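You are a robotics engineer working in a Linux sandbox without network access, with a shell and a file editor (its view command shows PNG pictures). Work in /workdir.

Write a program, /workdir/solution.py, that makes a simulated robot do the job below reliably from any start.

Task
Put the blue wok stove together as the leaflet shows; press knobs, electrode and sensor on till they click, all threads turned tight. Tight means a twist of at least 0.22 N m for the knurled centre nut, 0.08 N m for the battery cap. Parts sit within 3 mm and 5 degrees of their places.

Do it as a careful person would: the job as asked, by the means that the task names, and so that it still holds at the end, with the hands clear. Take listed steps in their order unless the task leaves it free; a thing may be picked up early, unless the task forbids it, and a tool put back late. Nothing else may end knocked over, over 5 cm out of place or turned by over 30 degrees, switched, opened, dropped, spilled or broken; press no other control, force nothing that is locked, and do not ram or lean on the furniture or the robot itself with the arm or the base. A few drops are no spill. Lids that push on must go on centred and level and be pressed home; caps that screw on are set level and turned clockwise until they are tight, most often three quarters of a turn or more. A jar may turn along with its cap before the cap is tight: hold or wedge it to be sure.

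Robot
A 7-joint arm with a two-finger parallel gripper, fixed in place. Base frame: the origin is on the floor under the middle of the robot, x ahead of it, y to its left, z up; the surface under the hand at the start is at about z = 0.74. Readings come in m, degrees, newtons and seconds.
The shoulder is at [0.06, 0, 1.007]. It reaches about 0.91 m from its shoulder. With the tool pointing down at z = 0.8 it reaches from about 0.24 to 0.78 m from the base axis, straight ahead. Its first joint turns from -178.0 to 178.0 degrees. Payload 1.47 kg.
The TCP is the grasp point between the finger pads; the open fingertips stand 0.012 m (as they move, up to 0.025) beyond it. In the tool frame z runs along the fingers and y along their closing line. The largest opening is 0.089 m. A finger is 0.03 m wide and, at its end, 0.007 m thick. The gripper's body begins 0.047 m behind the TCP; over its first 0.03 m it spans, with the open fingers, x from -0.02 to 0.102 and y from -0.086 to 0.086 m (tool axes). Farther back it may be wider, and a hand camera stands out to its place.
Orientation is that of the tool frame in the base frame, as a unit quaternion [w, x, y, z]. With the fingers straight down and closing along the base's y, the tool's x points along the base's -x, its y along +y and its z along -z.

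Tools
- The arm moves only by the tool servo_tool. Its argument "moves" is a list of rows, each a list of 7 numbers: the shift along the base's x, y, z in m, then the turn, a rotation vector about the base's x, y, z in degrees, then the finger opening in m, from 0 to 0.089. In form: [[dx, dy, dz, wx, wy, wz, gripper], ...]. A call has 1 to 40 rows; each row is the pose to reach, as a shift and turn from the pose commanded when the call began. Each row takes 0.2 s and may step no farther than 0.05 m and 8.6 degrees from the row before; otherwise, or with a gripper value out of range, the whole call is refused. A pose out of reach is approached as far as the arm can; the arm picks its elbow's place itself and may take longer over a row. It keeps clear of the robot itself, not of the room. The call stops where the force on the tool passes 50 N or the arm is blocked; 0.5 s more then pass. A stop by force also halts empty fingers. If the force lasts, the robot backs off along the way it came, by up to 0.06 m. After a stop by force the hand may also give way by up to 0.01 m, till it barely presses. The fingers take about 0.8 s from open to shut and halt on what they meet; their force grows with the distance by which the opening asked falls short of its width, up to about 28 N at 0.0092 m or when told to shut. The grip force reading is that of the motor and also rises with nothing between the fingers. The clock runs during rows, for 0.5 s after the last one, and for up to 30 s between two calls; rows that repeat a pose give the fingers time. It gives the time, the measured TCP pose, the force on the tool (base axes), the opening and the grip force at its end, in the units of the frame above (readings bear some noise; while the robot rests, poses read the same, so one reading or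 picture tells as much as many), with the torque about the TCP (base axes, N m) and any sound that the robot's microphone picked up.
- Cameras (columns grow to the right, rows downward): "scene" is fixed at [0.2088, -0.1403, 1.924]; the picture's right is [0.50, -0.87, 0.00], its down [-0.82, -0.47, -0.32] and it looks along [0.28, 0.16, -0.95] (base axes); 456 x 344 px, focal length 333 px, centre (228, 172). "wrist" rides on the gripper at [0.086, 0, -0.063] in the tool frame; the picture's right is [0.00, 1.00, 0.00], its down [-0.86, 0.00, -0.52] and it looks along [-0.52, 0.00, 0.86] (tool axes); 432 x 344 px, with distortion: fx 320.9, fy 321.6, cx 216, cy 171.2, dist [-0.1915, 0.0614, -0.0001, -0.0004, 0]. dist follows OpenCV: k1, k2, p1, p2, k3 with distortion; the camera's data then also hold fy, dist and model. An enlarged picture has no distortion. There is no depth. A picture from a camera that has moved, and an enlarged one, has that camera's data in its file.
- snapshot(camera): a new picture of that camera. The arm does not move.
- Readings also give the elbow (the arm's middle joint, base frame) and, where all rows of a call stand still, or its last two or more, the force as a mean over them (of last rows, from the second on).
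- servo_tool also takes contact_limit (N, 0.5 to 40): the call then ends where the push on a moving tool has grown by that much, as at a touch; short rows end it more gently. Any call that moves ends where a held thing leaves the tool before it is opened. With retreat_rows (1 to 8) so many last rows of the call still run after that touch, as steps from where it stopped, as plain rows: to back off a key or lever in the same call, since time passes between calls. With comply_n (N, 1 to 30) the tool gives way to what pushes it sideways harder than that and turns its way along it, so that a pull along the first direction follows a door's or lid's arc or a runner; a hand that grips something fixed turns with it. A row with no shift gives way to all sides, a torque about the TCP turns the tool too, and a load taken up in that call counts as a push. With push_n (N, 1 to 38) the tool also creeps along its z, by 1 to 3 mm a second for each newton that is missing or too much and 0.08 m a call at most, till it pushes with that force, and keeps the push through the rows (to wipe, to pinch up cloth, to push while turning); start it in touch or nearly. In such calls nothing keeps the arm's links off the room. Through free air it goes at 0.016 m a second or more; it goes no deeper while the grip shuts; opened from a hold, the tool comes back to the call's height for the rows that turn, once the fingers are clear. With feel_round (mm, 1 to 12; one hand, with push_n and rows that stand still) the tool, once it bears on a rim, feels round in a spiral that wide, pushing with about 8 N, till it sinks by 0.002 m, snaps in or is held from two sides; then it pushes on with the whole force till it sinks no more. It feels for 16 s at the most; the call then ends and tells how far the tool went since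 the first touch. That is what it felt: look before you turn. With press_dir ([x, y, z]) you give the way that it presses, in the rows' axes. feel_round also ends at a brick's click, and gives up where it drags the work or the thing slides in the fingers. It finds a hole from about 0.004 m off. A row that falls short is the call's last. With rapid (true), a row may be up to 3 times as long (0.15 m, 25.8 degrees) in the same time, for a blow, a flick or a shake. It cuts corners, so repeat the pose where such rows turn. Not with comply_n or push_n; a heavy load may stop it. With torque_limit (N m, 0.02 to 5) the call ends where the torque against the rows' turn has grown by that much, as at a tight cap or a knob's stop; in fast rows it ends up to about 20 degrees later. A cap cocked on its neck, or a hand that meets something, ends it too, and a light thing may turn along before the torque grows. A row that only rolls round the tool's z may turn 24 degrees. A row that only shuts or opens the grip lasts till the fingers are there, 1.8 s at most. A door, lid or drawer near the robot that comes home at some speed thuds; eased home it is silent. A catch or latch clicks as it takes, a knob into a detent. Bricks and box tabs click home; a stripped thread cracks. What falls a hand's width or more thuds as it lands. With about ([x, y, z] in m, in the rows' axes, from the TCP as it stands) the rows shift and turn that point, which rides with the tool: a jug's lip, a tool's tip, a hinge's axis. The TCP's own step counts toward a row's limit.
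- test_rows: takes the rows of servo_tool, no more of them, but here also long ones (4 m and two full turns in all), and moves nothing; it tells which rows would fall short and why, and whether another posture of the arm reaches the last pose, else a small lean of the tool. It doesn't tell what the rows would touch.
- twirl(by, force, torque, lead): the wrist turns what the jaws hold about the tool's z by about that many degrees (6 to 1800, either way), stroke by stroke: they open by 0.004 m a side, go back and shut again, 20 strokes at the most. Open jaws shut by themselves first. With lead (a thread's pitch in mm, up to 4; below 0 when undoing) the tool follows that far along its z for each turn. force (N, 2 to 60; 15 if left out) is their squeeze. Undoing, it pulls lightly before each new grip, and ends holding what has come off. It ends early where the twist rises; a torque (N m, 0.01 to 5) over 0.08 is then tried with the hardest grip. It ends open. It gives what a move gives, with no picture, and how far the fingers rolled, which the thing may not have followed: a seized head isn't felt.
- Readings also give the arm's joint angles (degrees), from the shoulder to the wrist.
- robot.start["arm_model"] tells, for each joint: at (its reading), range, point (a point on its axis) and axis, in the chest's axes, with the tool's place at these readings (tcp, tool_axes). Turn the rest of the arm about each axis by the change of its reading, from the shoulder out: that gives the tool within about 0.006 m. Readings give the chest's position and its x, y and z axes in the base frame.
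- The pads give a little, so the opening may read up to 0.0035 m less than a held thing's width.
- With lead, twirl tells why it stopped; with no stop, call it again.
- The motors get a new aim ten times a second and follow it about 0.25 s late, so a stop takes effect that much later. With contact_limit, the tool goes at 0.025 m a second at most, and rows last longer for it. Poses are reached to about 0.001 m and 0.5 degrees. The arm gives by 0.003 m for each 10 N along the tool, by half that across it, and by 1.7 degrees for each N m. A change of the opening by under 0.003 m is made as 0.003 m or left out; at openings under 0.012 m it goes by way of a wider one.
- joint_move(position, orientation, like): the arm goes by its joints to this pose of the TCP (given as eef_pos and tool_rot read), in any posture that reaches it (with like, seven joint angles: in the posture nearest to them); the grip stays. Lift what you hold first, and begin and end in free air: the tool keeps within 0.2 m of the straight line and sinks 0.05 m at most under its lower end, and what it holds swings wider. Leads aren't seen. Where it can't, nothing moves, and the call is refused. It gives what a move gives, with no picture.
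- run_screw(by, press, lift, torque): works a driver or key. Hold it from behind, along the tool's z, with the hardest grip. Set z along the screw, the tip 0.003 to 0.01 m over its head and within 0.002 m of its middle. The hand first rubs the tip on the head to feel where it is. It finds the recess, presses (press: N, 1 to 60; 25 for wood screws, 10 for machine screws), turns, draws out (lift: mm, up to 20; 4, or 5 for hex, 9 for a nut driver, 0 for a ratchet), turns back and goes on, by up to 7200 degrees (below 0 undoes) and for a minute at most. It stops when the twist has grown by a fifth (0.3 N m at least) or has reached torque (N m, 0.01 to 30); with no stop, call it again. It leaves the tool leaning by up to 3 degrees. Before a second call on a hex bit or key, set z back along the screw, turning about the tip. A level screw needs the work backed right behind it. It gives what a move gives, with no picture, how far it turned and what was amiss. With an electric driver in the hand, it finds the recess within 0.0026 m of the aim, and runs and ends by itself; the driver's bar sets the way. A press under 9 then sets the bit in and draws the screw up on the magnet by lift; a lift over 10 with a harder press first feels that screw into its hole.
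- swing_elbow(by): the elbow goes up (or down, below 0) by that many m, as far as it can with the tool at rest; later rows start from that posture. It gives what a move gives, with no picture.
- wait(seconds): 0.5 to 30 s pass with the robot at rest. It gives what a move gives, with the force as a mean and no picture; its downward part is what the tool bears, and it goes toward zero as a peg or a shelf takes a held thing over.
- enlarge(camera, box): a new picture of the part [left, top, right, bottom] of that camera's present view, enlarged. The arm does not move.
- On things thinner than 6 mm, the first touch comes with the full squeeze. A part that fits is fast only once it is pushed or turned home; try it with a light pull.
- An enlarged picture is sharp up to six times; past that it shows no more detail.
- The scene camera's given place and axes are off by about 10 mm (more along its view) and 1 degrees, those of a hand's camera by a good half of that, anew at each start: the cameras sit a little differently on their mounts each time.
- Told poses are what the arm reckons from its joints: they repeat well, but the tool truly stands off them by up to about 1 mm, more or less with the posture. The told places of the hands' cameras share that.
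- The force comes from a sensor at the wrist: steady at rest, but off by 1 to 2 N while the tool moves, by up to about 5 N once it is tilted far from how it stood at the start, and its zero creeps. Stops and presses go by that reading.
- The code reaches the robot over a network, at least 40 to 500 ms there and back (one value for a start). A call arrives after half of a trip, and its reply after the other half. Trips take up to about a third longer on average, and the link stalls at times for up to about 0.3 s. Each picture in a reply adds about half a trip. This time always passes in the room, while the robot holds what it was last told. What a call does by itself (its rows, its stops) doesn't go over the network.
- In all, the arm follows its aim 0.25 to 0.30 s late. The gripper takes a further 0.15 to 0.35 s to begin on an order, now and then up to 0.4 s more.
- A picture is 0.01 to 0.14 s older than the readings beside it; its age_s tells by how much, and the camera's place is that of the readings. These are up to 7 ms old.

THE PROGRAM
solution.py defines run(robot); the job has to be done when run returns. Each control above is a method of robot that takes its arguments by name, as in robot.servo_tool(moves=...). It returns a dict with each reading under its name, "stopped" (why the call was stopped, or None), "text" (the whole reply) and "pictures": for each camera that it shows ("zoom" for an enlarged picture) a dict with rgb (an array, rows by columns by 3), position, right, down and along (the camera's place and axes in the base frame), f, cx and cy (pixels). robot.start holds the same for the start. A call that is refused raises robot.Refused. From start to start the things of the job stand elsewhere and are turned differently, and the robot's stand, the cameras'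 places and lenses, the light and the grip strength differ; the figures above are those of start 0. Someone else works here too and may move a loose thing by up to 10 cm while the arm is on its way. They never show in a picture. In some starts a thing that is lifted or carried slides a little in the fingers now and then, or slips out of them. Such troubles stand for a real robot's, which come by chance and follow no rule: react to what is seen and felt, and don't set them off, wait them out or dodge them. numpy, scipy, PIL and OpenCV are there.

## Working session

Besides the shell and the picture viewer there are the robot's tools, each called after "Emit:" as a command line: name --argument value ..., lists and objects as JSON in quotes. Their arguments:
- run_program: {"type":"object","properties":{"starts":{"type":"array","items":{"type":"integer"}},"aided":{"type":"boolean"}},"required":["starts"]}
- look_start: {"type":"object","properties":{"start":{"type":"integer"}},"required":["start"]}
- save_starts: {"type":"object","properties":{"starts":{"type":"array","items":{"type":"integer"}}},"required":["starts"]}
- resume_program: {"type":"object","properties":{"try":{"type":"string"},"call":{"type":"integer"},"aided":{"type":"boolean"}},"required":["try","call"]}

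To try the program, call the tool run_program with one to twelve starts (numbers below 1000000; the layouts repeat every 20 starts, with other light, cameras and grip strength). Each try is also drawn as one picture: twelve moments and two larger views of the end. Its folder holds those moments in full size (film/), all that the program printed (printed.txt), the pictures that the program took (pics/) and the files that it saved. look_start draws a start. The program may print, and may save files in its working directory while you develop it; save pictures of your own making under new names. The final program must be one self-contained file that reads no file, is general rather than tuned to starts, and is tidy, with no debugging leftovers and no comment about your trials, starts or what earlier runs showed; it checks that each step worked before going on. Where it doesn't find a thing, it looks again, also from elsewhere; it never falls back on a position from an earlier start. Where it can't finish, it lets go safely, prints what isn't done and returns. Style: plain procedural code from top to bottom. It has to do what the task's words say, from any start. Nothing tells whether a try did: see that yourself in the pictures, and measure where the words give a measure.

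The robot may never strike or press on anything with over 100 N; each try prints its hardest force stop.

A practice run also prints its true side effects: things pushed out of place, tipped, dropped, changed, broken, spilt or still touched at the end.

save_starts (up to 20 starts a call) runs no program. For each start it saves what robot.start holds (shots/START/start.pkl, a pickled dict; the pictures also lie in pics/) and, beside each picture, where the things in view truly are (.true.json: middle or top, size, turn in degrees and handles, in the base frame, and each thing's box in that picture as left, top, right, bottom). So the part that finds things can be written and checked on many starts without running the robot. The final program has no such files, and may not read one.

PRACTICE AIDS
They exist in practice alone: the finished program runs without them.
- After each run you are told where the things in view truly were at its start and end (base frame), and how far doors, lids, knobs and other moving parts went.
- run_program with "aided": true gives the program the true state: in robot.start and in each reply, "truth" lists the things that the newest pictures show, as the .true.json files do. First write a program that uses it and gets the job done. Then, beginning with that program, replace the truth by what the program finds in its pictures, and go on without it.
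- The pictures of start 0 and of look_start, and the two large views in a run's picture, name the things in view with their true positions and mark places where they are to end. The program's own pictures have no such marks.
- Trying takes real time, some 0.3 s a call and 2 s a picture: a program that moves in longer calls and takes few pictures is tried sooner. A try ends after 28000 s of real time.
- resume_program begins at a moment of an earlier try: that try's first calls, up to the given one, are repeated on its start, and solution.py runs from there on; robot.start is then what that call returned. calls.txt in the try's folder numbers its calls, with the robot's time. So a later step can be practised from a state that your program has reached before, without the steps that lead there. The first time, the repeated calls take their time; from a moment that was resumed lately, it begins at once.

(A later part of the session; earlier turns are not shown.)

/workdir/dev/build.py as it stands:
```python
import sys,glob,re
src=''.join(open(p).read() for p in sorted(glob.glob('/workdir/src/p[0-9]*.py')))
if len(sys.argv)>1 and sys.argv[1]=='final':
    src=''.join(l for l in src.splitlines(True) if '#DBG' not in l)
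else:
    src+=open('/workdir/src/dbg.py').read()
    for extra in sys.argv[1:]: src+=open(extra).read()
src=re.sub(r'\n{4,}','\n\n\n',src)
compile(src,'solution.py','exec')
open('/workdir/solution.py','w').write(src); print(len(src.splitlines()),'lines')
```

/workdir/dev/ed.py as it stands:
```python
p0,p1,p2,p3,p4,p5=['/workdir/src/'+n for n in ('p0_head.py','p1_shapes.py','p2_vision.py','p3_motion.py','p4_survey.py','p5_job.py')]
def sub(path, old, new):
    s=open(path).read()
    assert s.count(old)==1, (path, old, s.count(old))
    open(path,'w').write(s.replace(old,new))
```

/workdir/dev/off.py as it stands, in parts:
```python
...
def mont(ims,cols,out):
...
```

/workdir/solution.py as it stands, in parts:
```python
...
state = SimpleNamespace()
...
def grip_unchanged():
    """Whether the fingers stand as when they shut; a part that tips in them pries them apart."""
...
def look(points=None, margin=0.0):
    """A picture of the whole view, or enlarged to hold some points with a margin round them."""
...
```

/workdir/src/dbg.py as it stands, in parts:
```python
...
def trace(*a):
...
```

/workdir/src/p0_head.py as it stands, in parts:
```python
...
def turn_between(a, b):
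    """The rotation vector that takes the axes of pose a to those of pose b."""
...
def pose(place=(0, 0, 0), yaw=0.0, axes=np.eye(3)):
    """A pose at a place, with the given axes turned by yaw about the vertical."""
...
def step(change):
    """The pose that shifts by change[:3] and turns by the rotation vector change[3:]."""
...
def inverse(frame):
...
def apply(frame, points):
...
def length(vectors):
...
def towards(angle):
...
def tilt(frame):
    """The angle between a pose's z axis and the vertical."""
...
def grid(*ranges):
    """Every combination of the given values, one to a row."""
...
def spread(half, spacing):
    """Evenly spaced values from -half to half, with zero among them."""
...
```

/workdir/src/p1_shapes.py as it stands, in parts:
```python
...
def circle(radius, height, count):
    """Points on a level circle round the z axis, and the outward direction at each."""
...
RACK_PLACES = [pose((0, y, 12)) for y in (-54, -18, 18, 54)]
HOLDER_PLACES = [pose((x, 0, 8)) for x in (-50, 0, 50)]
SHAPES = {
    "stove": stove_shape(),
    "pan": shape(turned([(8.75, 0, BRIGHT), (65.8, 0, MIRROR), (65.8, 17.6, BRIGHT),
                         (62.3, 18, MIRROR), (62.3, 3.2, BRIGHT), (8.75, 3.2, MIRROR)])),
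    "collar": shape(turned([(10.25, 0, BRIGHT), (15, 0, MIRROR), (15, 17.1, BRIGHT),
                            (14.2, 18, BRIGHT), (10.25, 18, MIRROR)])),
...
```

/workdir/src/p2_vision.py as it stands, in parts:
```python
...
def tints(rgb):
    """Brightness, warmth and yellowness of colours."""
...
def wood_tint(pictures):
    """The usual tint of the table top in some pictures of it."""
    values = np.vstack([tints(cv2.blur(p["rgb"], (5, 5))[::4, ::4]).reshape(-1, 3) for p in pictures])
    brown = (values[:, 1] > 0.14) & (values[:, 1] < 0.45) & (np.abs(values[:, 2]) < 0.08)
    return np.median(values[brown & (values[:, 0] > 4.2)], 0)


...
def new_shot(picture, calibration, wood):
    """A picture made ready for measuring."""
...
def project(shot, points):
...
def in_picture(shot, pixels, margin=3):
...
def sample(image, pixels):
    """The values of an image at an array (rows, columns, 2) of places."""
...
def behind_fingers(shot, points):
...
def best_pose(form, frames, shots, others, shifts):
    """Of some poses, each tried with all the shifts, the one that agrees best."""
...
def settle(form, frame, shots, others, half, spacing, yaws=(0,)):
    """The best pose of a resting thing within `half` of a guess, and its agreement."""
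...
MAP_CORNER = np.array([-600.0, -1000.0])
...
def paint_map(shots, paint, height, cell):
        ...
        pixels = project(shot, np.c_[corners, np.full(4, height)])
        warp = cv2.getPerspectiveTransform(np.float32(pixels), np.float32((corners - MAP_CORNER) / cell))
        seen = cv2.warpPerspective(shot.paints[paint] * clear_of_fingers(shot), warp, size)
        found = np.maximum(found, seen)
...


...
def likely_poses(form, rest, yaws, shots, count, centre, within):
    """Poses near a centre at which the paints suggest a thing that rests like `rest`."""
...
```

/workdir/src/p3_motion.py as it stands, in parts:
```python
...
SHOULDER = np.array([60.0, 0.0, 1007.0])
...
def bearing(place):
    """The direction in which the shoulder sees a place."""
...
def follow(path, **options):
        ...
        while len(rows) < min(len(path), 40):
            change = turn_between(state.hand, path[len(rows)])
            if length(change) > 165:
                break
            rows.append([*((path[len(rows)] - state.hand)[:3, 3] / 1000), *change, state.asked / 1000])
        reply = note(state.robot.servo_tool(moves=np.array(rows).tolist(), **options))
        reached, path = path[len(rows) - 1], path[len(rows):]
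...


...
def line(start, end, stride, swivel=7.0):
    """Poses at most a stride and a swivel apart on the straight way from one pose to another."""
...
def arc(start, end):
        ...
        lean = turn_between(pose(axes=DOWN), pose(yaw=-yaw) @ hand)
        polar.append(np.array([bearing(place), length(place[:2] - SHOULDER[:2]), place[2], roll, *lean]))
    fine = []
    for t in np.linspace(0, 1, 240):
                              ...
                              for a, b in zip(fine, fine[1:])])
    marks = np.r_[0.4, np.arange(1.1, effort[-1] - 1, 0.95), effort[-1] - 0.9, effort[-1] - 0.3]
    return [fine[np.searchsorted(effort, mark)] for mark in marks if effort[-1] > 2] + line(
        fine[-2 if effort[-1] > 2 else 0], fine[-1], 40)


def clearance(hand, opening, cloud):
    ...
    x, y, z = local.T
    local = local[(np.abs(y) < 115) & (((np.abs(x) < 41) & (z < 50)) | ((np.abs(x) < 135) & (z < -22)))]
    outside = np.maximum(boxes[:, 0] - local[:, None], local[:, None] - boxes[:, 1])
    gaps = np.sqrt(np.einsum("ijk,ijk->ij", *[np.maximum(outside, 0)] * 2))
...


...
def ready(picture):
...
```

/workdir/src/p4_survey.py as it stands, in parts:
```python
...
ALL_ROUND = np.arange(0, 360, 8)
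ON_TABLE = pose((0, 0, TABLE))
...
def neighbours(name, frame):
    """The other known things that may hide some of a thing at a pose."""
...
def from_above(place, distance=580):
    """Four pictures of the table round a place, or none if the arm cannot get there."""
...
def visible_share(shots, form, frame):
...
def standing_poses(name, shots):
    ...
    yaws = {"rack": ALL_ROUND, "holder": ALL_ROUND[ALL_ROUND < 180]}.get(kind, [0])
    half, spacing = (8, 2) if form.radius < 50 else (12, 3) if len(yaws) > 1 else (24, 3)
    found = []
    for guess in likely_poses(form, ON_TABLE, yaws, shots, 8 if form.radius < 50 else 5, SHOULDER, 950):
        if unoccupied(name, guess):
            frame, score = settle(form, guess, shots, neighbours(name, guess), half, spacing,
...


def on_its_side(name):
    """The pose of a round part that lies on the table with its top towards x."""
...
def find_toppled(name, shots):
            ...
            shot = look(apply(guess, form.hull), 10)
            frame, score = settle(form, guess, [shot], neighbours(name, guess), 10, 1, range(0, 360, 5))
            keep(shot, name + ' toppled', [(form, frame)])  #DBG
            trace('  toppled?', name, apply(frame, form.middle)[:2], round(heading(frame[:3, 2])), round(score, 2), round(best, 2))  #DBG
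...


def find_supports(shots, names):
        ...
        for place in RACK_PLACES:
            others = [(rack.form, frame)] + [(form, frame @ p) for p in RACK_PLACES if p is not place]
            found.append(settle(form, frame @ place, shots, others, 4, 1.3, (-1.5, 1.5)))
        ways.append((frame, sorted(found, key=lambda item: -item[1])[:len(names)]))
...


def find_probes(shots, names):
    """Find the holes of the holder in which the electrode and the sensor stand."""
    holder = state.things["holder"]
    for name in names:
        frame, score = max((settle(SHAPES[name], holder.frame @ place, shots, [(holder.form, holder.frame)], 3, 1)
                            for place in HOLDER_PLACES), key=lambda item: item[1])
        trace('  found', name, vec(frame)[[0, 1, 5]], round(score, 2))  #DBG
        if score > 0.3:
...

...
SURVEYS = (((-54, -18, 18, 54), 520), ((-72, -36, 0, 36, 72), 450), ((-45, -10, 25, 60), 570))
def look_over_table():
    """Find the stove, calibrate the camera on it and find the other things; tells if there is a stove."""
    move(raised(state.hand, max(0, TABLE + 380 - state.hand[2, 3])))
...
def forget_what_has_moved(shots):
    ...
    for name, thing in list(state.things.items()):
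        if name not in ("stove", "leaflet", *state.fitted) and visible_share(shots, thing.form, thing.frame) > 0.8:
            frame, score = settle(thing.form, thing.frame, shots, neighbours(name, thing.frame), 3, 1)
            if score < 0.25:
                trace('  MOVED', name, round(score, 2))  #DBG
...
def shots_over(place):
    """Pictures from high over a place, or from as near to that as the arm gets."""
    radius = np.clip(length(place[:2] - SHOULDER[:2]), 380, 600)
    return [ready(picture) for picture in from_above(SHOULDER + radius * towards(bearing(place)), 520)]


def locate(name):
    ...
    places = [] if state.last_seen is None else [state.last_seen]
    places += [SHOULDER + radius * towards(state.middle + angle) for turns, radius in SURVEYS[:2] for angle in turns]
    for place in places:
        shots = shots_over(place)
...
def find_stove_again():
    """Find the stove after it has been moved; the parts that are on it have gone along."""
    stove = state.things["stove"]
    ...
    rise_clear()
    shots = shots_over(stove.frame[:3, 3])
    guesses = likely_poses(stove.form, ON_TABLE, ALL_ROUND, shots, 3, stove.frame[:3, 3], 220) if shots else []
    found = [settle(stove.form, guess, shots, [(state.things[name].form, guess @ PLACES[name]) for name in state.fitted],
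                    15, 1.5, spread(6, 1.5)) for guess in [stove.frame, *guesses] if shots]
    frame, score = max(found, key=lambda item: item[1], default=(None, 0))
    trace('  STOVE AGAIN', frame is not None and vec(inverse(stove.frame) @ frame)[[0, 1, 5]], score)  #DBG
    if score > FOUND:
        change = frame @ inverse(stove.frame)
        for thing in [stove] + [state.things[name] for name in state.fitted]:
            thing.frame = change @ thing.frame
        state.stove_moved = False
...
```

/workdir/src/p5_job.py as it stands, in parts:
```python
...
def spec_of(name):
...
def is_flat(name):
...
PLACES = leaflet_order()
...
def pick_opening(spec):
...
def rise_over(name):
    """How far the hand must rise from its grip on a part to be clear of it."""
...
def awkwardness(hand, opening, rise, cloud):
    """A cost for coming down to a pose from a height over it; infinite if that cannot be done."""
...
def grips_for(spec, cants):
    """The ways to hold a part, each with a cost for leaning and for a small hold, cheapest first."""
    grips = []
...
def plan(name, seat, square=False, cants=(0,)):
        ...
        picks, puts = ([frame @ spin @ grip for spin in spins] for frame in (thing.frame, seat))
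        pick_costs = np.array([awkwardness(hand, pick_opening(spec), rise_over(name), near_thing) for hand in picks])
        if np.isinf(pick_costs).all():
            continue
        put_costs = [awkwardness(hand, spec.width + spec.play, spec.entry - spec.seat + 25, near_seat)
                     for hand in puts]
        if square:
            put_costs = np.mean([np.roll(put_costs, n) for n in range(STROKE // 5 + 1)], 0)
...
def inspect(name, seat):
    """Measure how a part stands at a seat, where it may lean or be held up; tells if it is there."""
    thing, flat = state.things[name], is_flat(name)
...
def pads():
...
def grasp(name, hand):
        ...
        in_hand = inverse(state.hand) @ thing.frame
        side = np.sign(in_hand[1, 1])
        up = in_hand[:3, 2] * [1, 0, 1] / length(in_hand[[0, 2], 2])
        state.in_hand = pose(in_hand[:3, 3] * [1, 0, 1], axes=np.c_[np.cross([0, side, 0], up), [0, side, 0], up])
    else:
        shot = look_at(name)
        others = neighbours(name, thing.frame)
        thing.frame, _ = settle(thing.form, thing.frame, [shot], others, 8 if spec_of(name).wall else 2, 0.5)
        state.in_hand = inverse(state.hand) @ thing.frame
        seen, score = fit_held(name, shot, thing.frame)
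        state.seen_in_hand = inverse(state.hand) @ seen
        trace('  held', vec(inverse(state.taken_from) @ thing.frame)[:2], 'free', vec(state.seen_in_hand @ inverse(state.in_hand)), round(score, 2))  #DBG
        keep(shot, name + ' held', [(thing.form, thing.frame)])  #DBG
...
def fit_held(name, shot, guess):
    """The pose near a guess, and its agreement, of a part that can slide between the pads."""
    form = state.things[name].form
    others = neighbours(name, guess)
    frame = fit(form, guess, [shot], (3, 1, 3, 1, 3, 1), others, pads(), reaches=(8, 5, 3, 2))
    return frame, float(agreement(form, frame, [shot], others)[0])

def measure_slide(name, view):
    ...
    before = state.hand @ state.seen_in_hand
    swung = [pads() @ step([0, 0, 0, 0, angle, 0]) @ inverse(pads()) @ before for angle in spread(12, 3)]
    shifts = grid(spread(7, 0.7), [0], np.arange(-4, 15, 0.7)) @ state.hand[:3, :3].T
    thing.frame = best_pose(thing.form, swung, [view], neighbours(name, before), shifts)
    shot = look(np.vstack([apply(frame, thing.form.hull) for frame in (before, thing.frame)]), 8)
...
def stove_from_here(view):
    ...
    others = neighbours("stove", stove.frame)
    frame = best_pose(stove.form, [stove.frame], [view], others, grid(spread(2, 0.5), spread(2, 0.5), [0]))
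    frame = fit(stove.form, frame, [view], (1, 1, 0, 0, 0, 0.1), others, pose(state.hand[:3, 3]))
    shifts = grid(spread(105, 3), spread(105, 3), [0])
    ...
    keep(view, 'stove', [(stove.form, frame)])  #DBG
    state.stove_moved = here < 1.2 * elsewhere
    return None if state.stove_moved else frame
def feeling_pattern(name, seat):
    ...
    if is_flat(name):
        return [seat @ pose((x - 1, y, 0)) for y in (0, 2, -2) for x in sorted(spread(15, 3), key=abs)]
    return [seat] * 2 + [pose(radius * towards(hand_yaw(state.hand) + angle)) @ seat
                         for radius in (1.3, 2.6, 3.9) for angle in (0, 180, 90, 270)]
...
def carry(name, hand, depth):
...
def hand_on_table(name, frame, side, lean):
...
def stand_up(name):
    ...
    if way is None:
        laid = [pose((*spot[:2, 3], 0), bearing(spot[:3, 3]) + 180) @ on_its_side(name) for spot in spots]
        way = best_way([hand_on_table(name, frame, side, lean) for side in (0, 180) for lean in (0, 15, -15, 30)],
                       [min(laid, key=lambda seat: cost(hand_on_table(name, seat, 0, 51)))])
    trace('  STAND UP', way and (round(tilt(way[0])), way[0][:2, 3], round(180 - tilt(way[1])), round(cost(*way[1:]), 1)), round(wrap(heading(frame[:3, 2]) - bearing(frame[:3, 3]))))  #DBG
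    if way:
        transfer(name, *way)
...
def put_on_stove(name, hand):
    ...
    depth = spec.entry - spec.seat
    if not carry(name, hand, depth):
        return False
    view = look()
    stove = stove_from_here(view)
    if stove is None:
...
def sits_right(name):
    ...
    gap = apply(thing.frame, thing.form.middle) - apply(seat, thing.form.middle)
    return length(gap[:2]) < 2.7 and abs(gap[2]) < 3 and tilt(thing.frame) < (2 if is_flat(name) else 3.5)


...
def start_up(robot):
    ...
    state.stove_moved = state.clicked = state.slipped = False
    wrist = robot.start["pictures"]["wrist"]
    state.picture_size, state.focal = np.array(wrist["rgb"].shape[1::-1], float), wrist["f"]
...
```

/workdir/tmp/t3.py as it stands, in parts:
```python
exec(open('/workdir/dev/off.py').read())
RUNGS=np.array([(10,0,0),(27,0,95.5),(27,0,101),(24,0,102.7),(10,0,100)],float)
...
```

View /workdir/tmp/leaf_all.png

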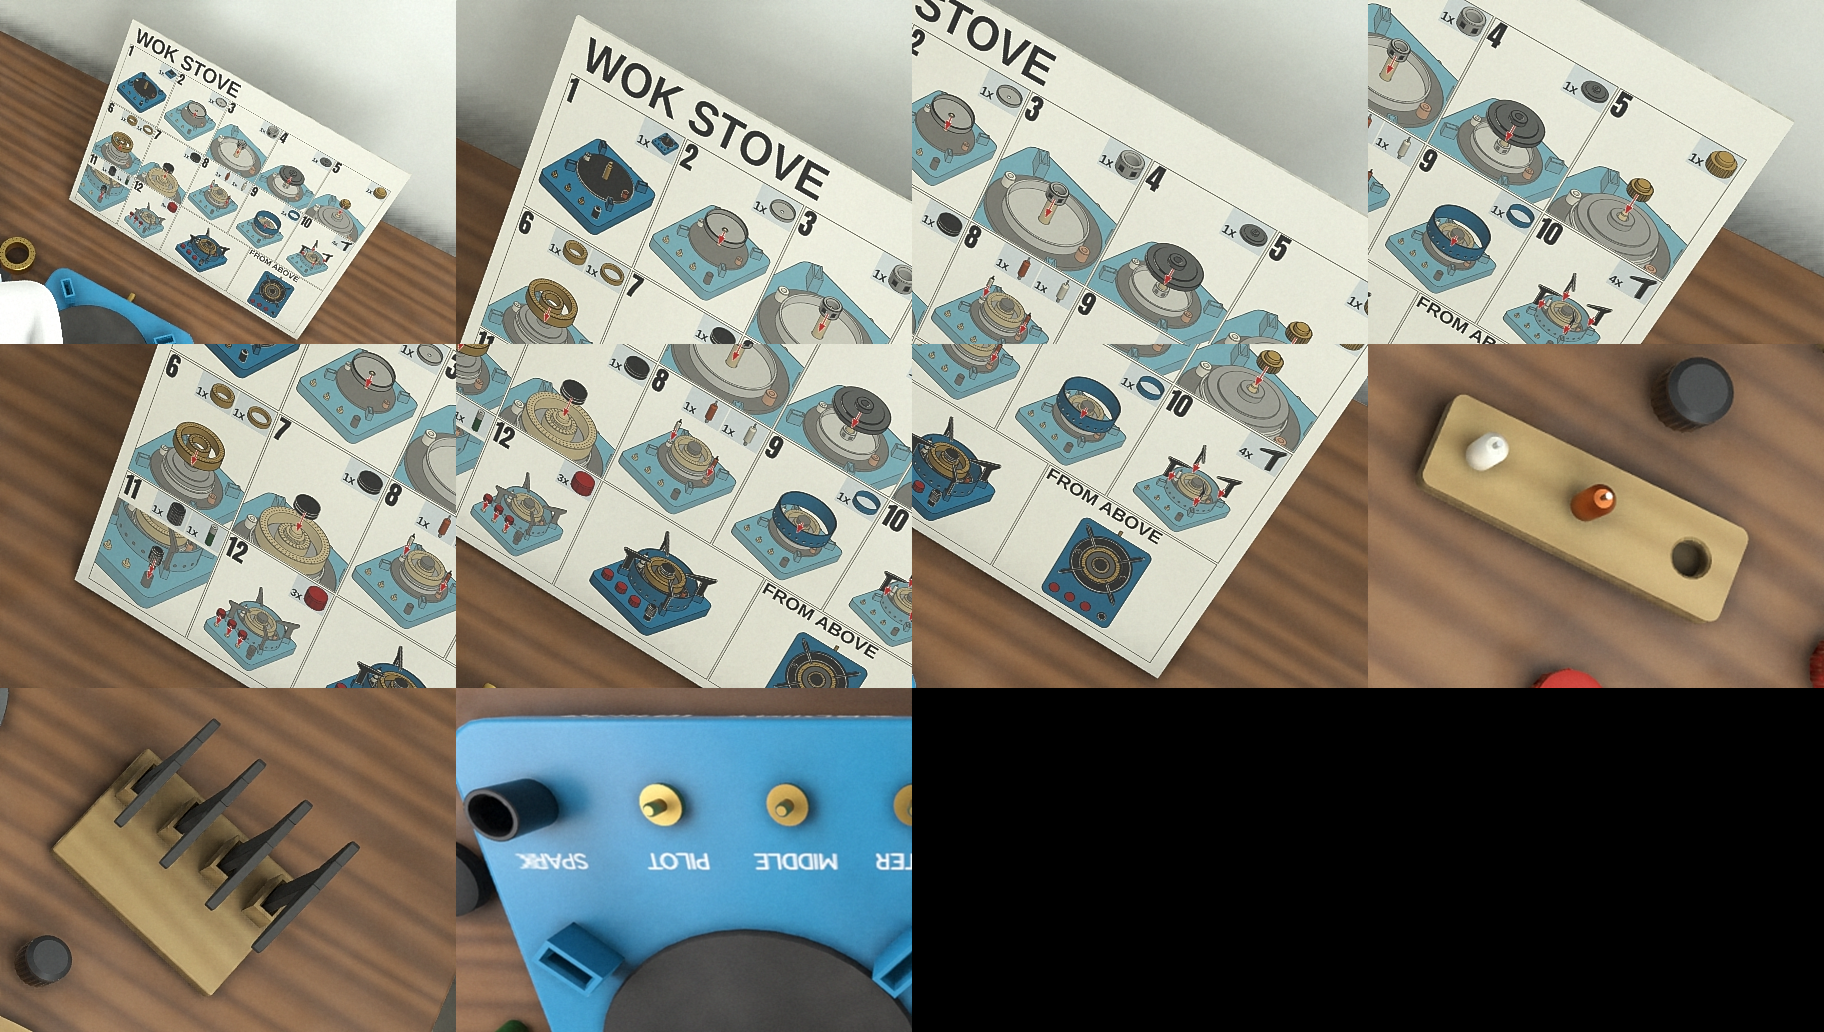

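```bash
cd /workdir && cat dev/off.py | head -50; ls shots | head -30; ls shots/0 shots/0/pics 2>/dev/null
```

```text
"""offline harness"""
import pickle,glob,sys,time,os
def load_src(*parts):
    src=''.join(open('/workdir/src/'+p).read() for p in parts)
    exec(compile(src,'src','exec'),globals())
load_src(*[os.path.basename(p) for p in sorted(glob.glob('/workdir/src/p[0-3]*.py'))])
np.set_printoptions(precision=2,suppress=True,linewidth=170)
if 'paint_odds' not in globals():
    def paint_odds(soft): return None
NAMES={'wok stove body':'stove','drip pan':'pan','air collar':'collar','burner body':'burner','large flame ring':'large ring','small flame ring':'small ring','burner cap':'burner cap','wind shield':'shield','igniter battery':'battery','pan support':'support','knurled centre nut':'nut','spark electrode':'electrode','flame sensor':'sensor','battery cap':'battery cap','valve knob':'knob'}
def true_pose(t):
    k=NAMES[t['name']]; c=np.array(t['centre'])*1000; z=t['foot_top_z'][0]*1000
    if k=='stove': return pose((*(c+26*towards(t['yaw']+90))[:2],z),t['yaw']+90)
    if k=='support': return pose((*(c+16.6*towards(t['yaw']))[:2],z),t['yaw'])
    return pose((*c[:2],z),0)
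def survey_log(s):
    L=pickle.load(open(glob.glob('/workdir/runs/01[01]_start%d/log.pkl'%s)[0],'rb'))
    T={}
    for l in L:
        for t in l['truth'] or []: T[(t['name'],tuple(t['centre']))]=t
    return L,[(NAMES[t['name']],true_pose(t)) for t in T.values() if t['name'] in NAMES]
def log_shot(l,cal=np.eye(4),wood=np.array([4.77,.26,0.])):
    l['pic']['opening']=l['width']*1000; s=new_shot(l['pic'],cal,wood); s.rgb=l['pic']['rgb']; return s
def draw(shot,things,sc=1,others=(),im=None,col=(255,0,255)):
    if im is None: im=cv2.resize(shot.rgb[:,:,::-1],None,fx=sc,fy=sc,interpolation=cv2.INTER_CUBIC)
    for form,fr in things:
        P,_=seen_edges(shot,form,fr,others)
        for u,v in (project(shot,P)+.5)*sc-.5: cv2.circle(im,(int(round(u*16)),int(round(v*16))),10,col,-1,cv2.LINE_AA,4)
    return im
def mont(ims,cols,out):
    h=max(i.shape[0] for i in ims);w=max(i.shape[1] for i in ims)
    ims=[np.pad(i,((0,h-i.shape[0]),(0,w-i.shape[1]),(0,0))) for i in ims]
    while len(ims)%cols: ims.append(ims[0]*0)
    cv2.imwrite(out,np.vstack([np.hstack(ims[i:i+cols]) for i in range(0,len(ims),cols)]))
def vec(T): return np.r_[T[:3,3],Rotation.from_matrix(T[:3,:3]).as_rotvec(degrees=True)]
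0
1
10
11
12
13
14
15
16
17
18
19
2
3
4
5
6
7
8
9
shots/0:
pics
start.pkl

shots/0/pics:
000_scene.json
000_scene.png
000_scene.true.json
000_wrist.json
000_wrist.png
000_wrist.true.json
```

```bash
cd /workdir && cat > tmp/leafchk.py <<'EOF'
exec(open('/workdir/dev/off.py').read())
ims=[];socks={}
for d in sorted(glob.glob('runs/018_*')+glob.glob('runs/021_*')+glob.glob('runs/014_*'),key=lambda d:int(d.split('start')[1])%20):
    s=int(d.split('start')[1])
    if s%20 in socks: continue
    L=pickle.load(open(d+'/log.pkl','rb'))
    P=L['pictures']; last=P[-1]; cal=last['cal']; th=last['things']
    if 'stove' not in th: continue
    shots=[(new_shot(p,cal,last['wood']),p) for p in P[:32]]
    out=[]
    for y in (78,-78):
        pts=apply(th['stove'],circle(6.5,63.5,12)[0]+[0,y,0]); v=[]
        for sh,p in shots:
            px=project(sh,pts)
            if in_picture(sh,px).all() and not behind_fingers(sh,pts).any(): v.append(np.median(sample(sh.soft,px[:,None])[:,0],0))
        out.append(np.median(v,0).round().astype(int).tolist())
    socks[s%20]=out
    if 'leaflet' in th:
        g=grid(np.linspace(315,0,236),np.linspace(212,-212,318))
        F=th['leaflet']@step([0,0,0,0,30,0])
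        pts=apply(F,np.c_[np.zeros(len(g)),g[:,1],g[:,0]])
        im=np.zeros((len(g),3)); best=np.full(len(g),1e9)
        for sh,p in shots:
            px=project(sh,pts); ok=in_picture(sh,px)&~behind_fingers(sh,pts)&(apply(inverse(sh.camera),pts)[:,2]>0)
            dist=length(pts-sh.camera[:3,3]); ok&=dist<best
            im[ok]=sample(p['rgb'].astype(np.float32),px[:,None])[:,0][ok]; best[ok]=dist[ok]
        im=np.ascontiguousarray(im.reshape(236,318,3)[:,:,::-1].astype(np.uint8)); cv2.putText(im,str(s),(270,20),0,.6,(0,0,255),2); ims.append(im)
print(socks); mont(ims,5,'tmp/leafs.png')
EOF
python3 tmp/leafchk.py
```

```text
{0: [[254, 255, 255], [251, 169, 99]], 1: [[254, 254, 251], [248, 148, 82]], 2: [[230, 240, 245], [206, 140, 84]], 3: [[254, 254, 255], [244, 161, 106]], 4: [[254, 254, 254], [237, 141, 81]], 5: [[207, 210, 211], [187, 110, 61]], 6: [[246, 254, 254], [231, 150, 89]], 7: [[254, 254, 252], [246, 149, 77]], 8: [[255, 255, 255], [236, 135, 72]], 9: [[236, 236, 229], [216, 138, 80]], 10: [[253, 253, 249], [242, 151, 80]], 11: [[254, 254, 254], [246, 153, 86]], 12: [[236, 238, 239], [217, 130, 73]], 13: [[254, 254, 251], [251, 140, 75]], 14: [[236, 234, 235], [190, 110, 64]], 15: [[240, 230, 226], [231, 131, 69]], 16: [[244, 249, 250], [211, 120, 68]], 17: [[241, 247, 250], [232, 148, 86]], 18: [[232, 233, 231], [188, 109, 60]], 19: [[254, 254, 254], [228, 131, 78]]}
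```

View /workdir/tmp/leafs.png

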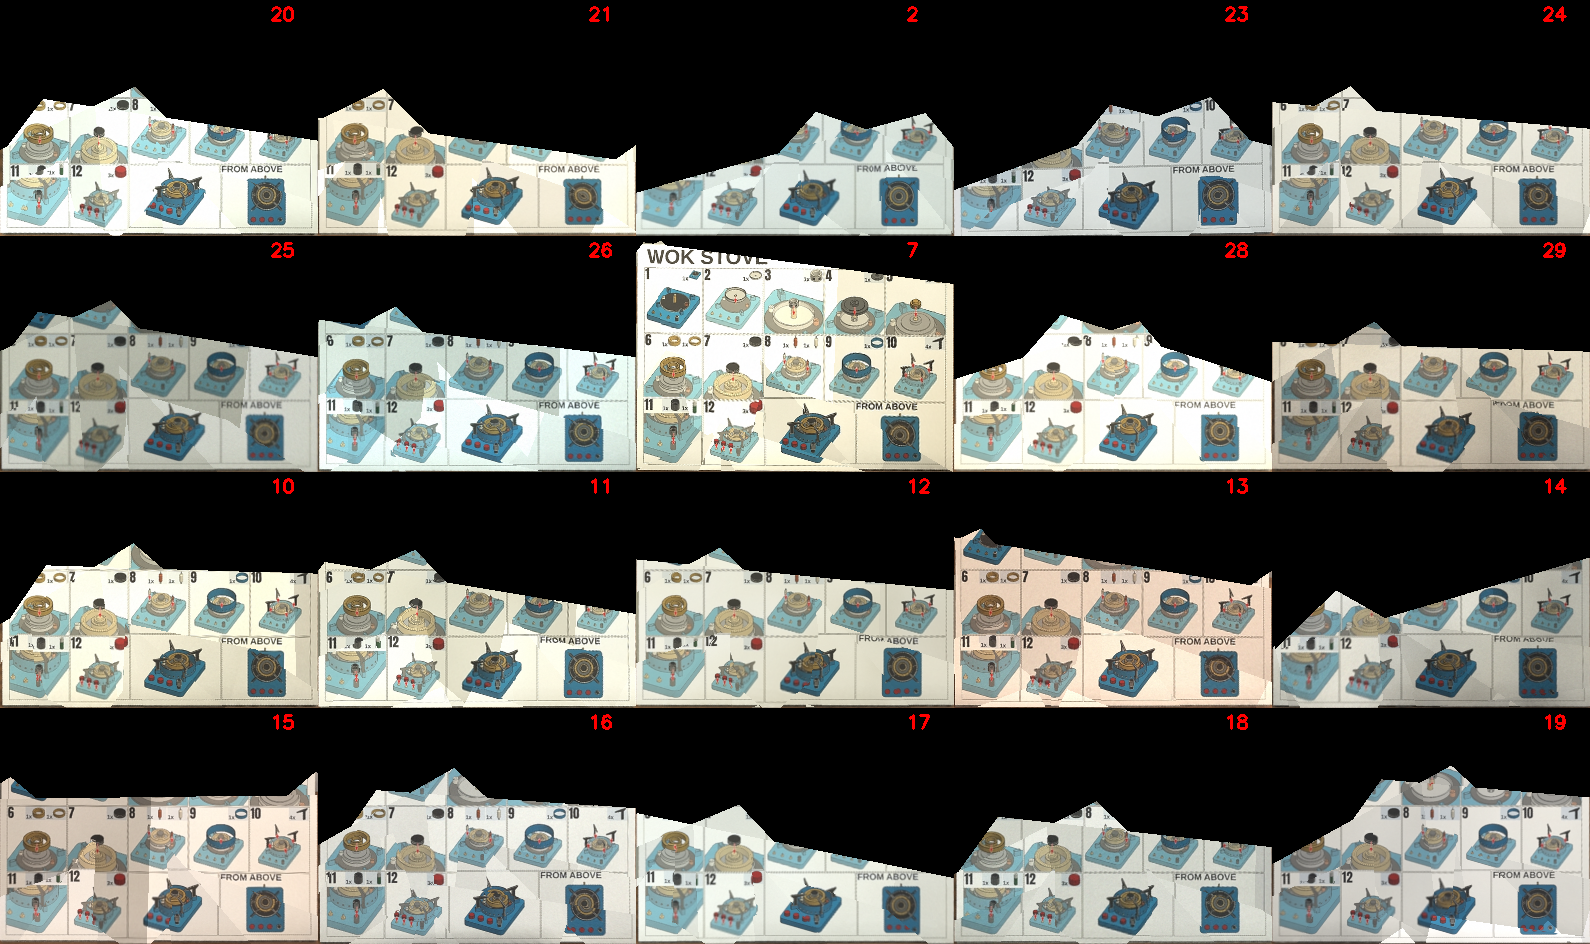

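```bash
cd /workdir && for f in runs/0{1[4-9],2[0-7]}_*/trace.txt; do awk -v f=$(dirname $f | sed 's/runs.//') '/^==/{p=$2" "$3} /left the tool/{print f, p, $4, $5; g=1} /LOST/&&g{print "    ", substr($0,1,200); g=0}' $f; done 2>/dev/null | cut -c1-220
```

```text
014_start4 shield 554.8 row 7:
       LOST shield [ 834.19 -168.22  773.36] [(array([ 835., -170.,   30.]), 'tilt', 0)]
014_start9 pan 70.7 row 7:
       LOST pan [415.28 310.5  775.1 ] [(array([412., 313.,   9.]), 'tilt', 0)]
018_start10 shield 624.3 row 5:
       LOST shield [713.85 515.94 864.68] [(array([712., 497.,  30.]), 'tilt', 0)]
018_start10 support 4 row 7:
       LOST support 4 [ 709.24 -210.07  787.3 ] [(array([ 690., -201.,   63.]), 'tilt', 5), (array([573.,  64.,  91.]), 'tilt', 0), (array([575., 202.,  91.]), 'tilt', 0), (array([438., 204.,  91.]), 'tilt
018_start7 burner cap row 1:
       LOST burner cap [ 446.78 -414.79  740.17] [(array([ 431., -411.,    8.]), 'tilt', 0)]
026_start40 battery 35.7 row 7:
       LOST battery [ 449.56 -212.02  781.13] [(array([ 420., -194.,    7.]), 'tilt', 90)]
027_start44 burner 202.4 row 6:
       LOST burner [ 265.39 -463.9   767.3 ] [(array([ 266., -464.,   14.]), 'tilt', 0)]
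```

```bash
cd /workdir && sed -i 's/stove_moved/stove_in_doubt/g' src/p4_survey.py src/p5_job.py && python3 - <<'EOF'
exec(open('/workdir/dev/ed.py').read())
sub(p5, '''    if not carry(name, hand, depth):
        return False
    view = look()''', '''    if not carry(name, hand, depth):
        state.stove_in_doubt = grip_unchanged()
        return False
    view = look()''')
sub(p4, '''"""Find the stove after it has been moved; the parts that are on it have gone along."""''', '''"""Find the stove where it may have been moved to; the parts that are on it have gone along."""''')
EOF
cat > dev/lint.py <<'EOF'
import ast,re,sys
src=open('/workdir/solution.py').read(); tree=ast.parse(src)
names=[n.id for n in ast.walk(tree) if isinstance(n,ast.Name) and isinstance(n.ctx,ast.Load)]
for n in tree.body:
    if isinstance(n,ast.FunctionDef) and n.name not in names and n.name!='run': print('unused def',n.name)
    if isinstance(n,ast.Assign):
        for t in ast.walk(n.targets[0]):
            if isinstance(t,ast.Name) and t.id not in names: print('unused const',t.id)
for f in [n for n in ast.walk(tree) if isinstance(n,ast.FunctionDef)]:
    loads={n.id for n in ast.walk(f) if isinstance(n,ast.Name) and isinstance(n.ctx,ast.Load)}
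    stores={n.id for n in ast.walk(f) if isinstance(n,ast.Name) and isinstance(n.ctx,ast.Store)}|{a.arg for a in f.args.args}
    for s in stores-loads-{'_'}: print('unused local',f.name,s)
import builtins
defined={n.name for n in ast.walk(tree) if isinstance(n,ast.FunctionDef)}|{n.id for n in ast.walk(tree) if isinstance(n,ast.Name) and isinstance(n.ctx,ast.Store)}|{a.arg for a in ast.walk(tree) if isinstance(a,ast.arg)}|{(a.asname or a.name) for n in ast.walk(tree) if isinstance(n,(ast.Import,ast.ImportFrom)) for a in n.names}|set(dir(builtins))|{n.name for n in ast.walk(tree) if isinstance(n,ast.ExceptHandler)}
print('undefined',set(names)-defined)
at=[(n.attr,type(n.ctx).__name__) for n in ast.walk(tree) if isinstance(n,ast.Attribute) and isinstance(n.value,ast.Name) and n.value.id=='state']
print('state never read',{a for a,c in at if c=='Store'}-{a for a,c in at if c=='Load'},'never set',{a for a,c in at if c=='Load'}-{a for a,c in at if c=='Store'})
for i,l in enumerate(src.splitlines(),1):
    if len(l)>int(sys.argv[1]) : print(i,len(l),l.strip()[:70])
EOF
python3 dev/build.py final && python3 dev/lint.py 100
```

```text
1886 lines
unused local forget_what_has_moved frame
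unused local grasp score
undefined set()
state never read set() never set set()
369 102 values = np.vstack([tints(cv2.blur(p["rgb"], (5, 5))[::4, ::4]).reshap
628 105 warp = cv2.getPerspectiveTransform(np.float32(pixels), np.float32((cor
762 103 rows.append([*((path[len(rows)] - state.hand)[:3, 3] / 1000), *change,
829 105 polar.append(np.array([bearing(place), length(place[:2] - SHOULDER[:2]
847 104 local = local[(np.abs(y) < 115) & (((np.abs(x) < 41) & (z < 50)) | ((n
1083 104 for guess in likely_poses(form, ON_TABLE, yaws, shots, 8 if form.radiu
1108 104 frame, score = settle(form, guess, [shot], neighbours(name, guess), 10
1121 102 others = [(rack.form, frame)] + [(form, frame @ p) for p in RACK_PLACE
1135 114 frame, score = max((settle(SHAPES[name], holder.frame @ place, shots, 
1187 106 """Find the stove, calibrate the camera on it and find the other thing
1213 115 if name not in ("stove", "leaflet", *state.fitted) and visible_share(s
1214 102 frame, score = settle(thing.form, thing.frame, shots, neighbours(name,
1222 103 return [ready(picture) for picture in from_above(SHOULDER + radius * t
1232 117 places += [SHOULDER + radius * towards(state.middle + angle) for turns
1251 111 guesses = likely_poses(stove.form, ON_TABLE, ALL_ROUND, shots, 3, stov
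1252 121 found = [settle(stove.form, guess, shots, [(state.things[name].form, g
1366 101 """The ways to hold a part, each with a cost for leaning and for a sma
1390 117 pick_costs = np.array([awkwardness(hand, pick_opening(spec), rise_over
1393 102 put_costs = [awkwardness(hand, spec.width + spec.play, spec.entry - sp
1441 101 """Measure how a part stands at a seat, where it may lean or be held u
1512 114 state.in_hand = pose(in_hand[:3, 3] * [1, 0, 1], axes=np.c_[np.cross([
1516 109 thing.frame, _ = settle(thing.form, thing.frame, [shot], others, 8 if 
1553 105 swung = [pads() @ step([0, 0, 0, 0, angle, 0]) @ inverse(pads()) @ bef
1569 107 frame = best_pose(stove.form, [stove.frame], [view], others, grid(spre
1581 103 return [seat @ pose((x - 1, y, 0)) for y in (0, 2, -2) for x in sorted
1706 106 laid = [pose((*spot[:2, 3], 0), bearing(spot[:3, 3]) + 180) @ on_its_s
1707 114 way = best_way([hand_on_table(name, frame, side, lean) for side in (0,
1802 106 return length(gap[:2]) < 2.7 and abs(gap[2]) < 3 and tilt(thing.frame)
```

```bash
cd /workdir && python3 - <<'EOF'
exec(open('/workdir/dev/ed.py').read())
sub(p2, '''    values = np.vstack([tints(cv2.blur(p["rgb"], (5, 5))[::4, ::4]).reshape(-1, 3) for p in pictures])
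''', '''    values = np.vstack([tints(cv2.blur(picture["rgb"], (5, 5))[::4, ::4]).reshape(-1, 3)
                        for picture in pictures])
''')
sub(p2, '''        warp = cv2.getPerspectiveTransform(np.float32(pixels), np.float32((corners - MAP_CORNER) / cell))
''', '''        cells = (corners - MAP_CORNER) / cell
        warp = cv2.getPerspectiveTransform(np.float32(pixels), np.float32(cells))
''')
sub(p3, '''            change = turn_between(state.hand, path[len(rows)])
            if length(change) > 165:
                break
            rows.append([*((path[len(rows)] - state.hand)[:3, 3] / 1000), *change, state.asked / 1000])
''', '''            aim = path[len(rows)]
            change = turn_between(state.hand, aim)
            if length(change) > 165:
                break
            rows.append([*((aim - state.hand)[:3, 3] / 1000), *change, state.asked / 1000])
''')
sub(p3, '''        polar.append(np.array([bearing(place), length(place[:2] - SHOULDER[:2]), place[2], roll, *lean]))
''', '''        radius = length(place[:2] - SHOULDER[:2])
        polar.append(np.array([bearing(place), radius, place[2], roll, *lean]))
''')
sub(p3, '''    return [fine[np.searchsorted(effort, mark)] for mark in marks if effort[-1] > 2] + line(
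        fine[-2 if effort[-1] > 2 else 0], fine[-1], 40)
''', '''    return [fine[np.searchsorted(effort, mark)] for mark in marks] + line(fine[-2], fine[-1], 40)
''')
sub(p3, '''    marks = np.r_[0.4,''', '''    if effort[-1] <= 2:
        return line(fine[0], fine[-1], 40)
    marks = np.r_[0.4,''')
sub(p3, '''    local = local[(np.abs(y) < 115) & (((np.abs(x) < 41) & (z < 50)) | ((np.abs(x) < 135) & (z < -22)))]
''', '''    by_fingers, by_body = (np.abs(x) < 41) & (z < 50), (np.abs(x) < 135) & (z < -22)
    local = local[(np.abs(y) < 115) & (by_fingers | by_body)]
''')
sub(p4, '''    half, spacing = (8, 2) if form.radius < 50 else (12, 3) if len(yaws) > 1 else (24, 3)
    found = []
    for guess in likely_poses(form, ON_TABLE, yaws, shots, 8 if form.radius < 50 else 5, SHOULDER, 950):
''', '''    count, half, spacing = (8, 8, 2) if form.radius < 50 else (5, 12 if len(yaws) > 1 else 24, 3)
    found = []
    for guess in likely_poses(form, ON_TABLE, yaws, shots, count, SHOULDER, 950):
''')
sub(p4, '''            frame, score = settle(form, guess, [shot], neighbours(name, guess), 10, 1, range(0, 360, 5))
''', '''            others = neighbours(name, guess)
            frame, score = settle(form, guess, [shot], others, 10, 1, range(0, 360, 5))
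''')
sub(p4, '''            others = [(rack.form, frame)] + [(form, frame @ p) for p in RACK_PLACES if p is not place]
''', '''            others = [(rack.form, frame)]
            others += [(form, frame @ other) for other in RACK_PLACES if other is not place]
''')
sub(p4, '''        frame, score = max((settle(SHAPES[name], holder.frame @ place, shots, [(holder.form, holder.frame)], 3, 1)
                            for place in HOLDER_PLACES), key=lambda item: item[1])
''', '''        found = [settle(SHAPES[name], holder.frame @ place, shots, [(holder.form, holder.frame)], 3, 1)
                 for place in HOLDER_PLACES]
        frame, score = max(found, key=lambda item: item[1])
'''.replace('''[(holder.form, holder.frame)]''','others'))
sub(p4, '''    holder = state.things["holder"]
''', '''    holder = state.things["holder"]
    others = [(holder.form, holder.frame)]
''')
sub(p4, '''"""Find the stove, calibrate the camera on it and find the other things; tells if there is a stove."""''',
        '''"""Find the stove, calibrate the camera on it, then find the rest; tells if there is a stove."""''')
sub(p4, '''        if name not in ("stove", "leaflet", *state.fitted) and visible_share(shots, thing.form, thing.frame) > 0.8:
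            frame, score = settle(thing.form, thing.frame, shots, neighbours(name, thing.frame), 3, 1)
''', '''        loose = name not in ("stove", "leaflet", *state.fitted)
        if loose and visible_share(shots, thing.form, thing.frame) > 0.8:
            _, score = settle(thing.form, thing.frame, shots, neighbours(name, thing.frame), 3, 1)
''')
sub(p4, '''    return [ready(picture) for picture in from_above(SHOULDER + radius * towards(bearing(place)), 520)]
''', '''    pictures = from_above(SHOULDER + radius * towards(bearing(place)), 520)
    return [ready(picture) for picture in pictures]
''')
sub(p4, '''    places += [SHOULDER + radius * towards(state.middle + angle) for turns, radius in SURVEYS[:2] for angle in turns]
''', '''    places += [SHOULDER + radius * towards(state.middle + angle)
               for turns, radius in SURVEYS[:2] for angle in turns]
''')
s=open(p4).read()
i=s.index('    shots = shots_over(stove.frame[:3, 3])'); j=s.index("    trace('  STOVE AGAIN'")
s=s[:i]+'''    shots = shots_over(stove.frame[:3, 3])
    if not shots:
        return False
    guesses = likely_poses(stove.form, ON_TABLE, ALL_ROUND, shots, 3, stove.frame[:3, 3], 220)
    found = []
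    for guess in [stove.frame, *guesses]:
        parts = [(state.things[name].form, guess @ PLACES[name]) for name in state.fitted]
        found.append(settle(stove.form, guess, shots, parts, 15, 1.5, spread(6, 1.5)))
    frame, score = max(found, key=lambda item: item[1])
'''+s[j:]
open(p4,'w').write(s)
sub(p5, '''"""The ways to hold a part, each with a cost for leaning and for a small hold, cheapest first."""''',
        '''"""The ways to hold a part, with a cost for leaning and for a small hold, cheapest first."""''')
sub(p5, '''        pick_costs = np.array([awkwardness(hand, pick_opening(spec), rise_over(name), near_thing) for hand in picks])
''', '''        pick_costs = np.array([awkwardness(hand, pick_opening(spec), rise_over(name), near_thing)
                               for hand in picks])
''')
sub(p5, '''        put_costs = [awkwardness(hand, spec.width + spec.play, spec.entry - spec.seat + 25, near_seat)
                     for hand in puts]
''', '''        rise = spec.entry - spec.seat + 25
        put_costs = [awkwardness(hand, spec.width + spec.play, rise, near_seat) for hand in puts]
''')
sub(p5, '''"""Measure how a part stands at a seat, where it may lean or be held up; tells if it is there."""''',
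        '''"""Measure how a part stands at a seat, where it may lean or ride up; tells if it is there."""''')
sub(p5, '''        side = np.sign(in_hand[1, 1])
        up = in_hand[:3, 2] * [1, 0, 1] / length(in_hand[[0, 2], 2])
        state.in_hand = pose(in_hand[:3, 3] * [1, 0, 1], axes=np.c_[np.cross([0, side, 0], up), [0, side, 0], up])
''', '''        face = [0, np.sign(in_hand[1, 1]), 0]
        up = in_hand[:3, 2] * [1, 0, 1] / length(in_hand[[0, 2], 2])
        state.in_hand = pose(in_hand[:3, 3] * [1, 0, 1], axes=np.c_[np.cross(face, up), face, up])
''')
sub(p5, '''        thing.frame, _ = settle(thing.form, thing.frame, [shot], others, 8 if spec_of(name).wall else 2, 0.5)
''', '''        dragged = 8 if spec_of(name).wall else 2
        thing.frame, _ = settle(thing.form, thing.frame, [shot], others, dragged, 0.5)
''')
sub(p5, '''        seen, score = fit_held(name, shot, thing.frame)
        state.seen_in_hand = inverse(state.hand) @ seen
''', '''        seen, _ = fit_held(name, shot, thing.frame)
        state.seen_in_hand = inverse(state.hand) @ seen
        score = _  #DBG
''')
sub(p5, '''    swung = [pads() @ step([0, 0, 0, 0, angle, 0]) @ inverse(pads()) @ before for angle in spread(12, 3)]
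''', '''    swung = [pads() @ step([0, 0, 0, 0, angle, 0]) @ inverse(pads()) @ before
             for angle in spread(12, 3)]
''')
sub(p5, '''    frame = best_pose(stove.form, [stove.frame], [view], others, grid(spread(2, 0.5), spread(2, 0.5), [0]))
''', '''    nudges = grid(spread(2, 0.5), spread(2, 0.5), [0])
    frame = best_pose(stove.form, [stove.frame], [view], others, nudges)
''')
sub(p5, '''        return [seat @ pose((x - 1, y, 0)) for y in (0, 2, -2) for x in sorted(spread(15, 3), key=abs)]
''', '''        return [seat @ pose((x - 1, y, 0))
                for y in (0, 2, -2) for x in sorted(spread(15, 3), key=abs)]
''')
sub(p5, '''        laid = [pose((*spot[:2, 3], 0), bearing(spot[:3, 3]) + 180) @ on_its_side(name) for spot in spots]
        way = best_way([hand_on_table(name, frame, side, lean) for side in (0, 180) for lean in (0, 15, -15, 30)],
''', '''        laid = [pose((*spot[:2, 3], 0), bearing(spot[:3, 3]) + 180) @ on_its_side(name)
                for spot in spots]
        way = best_way([hand_on_table(name, frame, side, lean)
                        for side in (0, 180) for lean in (0, 15, -15, 30)],
''')
sub(p5, '''    return length(gap[:2]) < 2.7 and abs(gap[2]) < 3 and tilt(thing.frame) < (2 if is_flat(name) else 3.5)
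''', '''    upright = tilt(thing.frame) < (2 if is_flat(name) else 3.5)
    return length(gap[:2]) < 2.7 and abs(gap[2]) < 3 and upright
''')
EOF
python3 dev/build.py final && python3 dev/lint.py 100; python3 dev/build.py
```

```text
1911 lines
undefined set()
state never read set() never set set()
2015 lines
```

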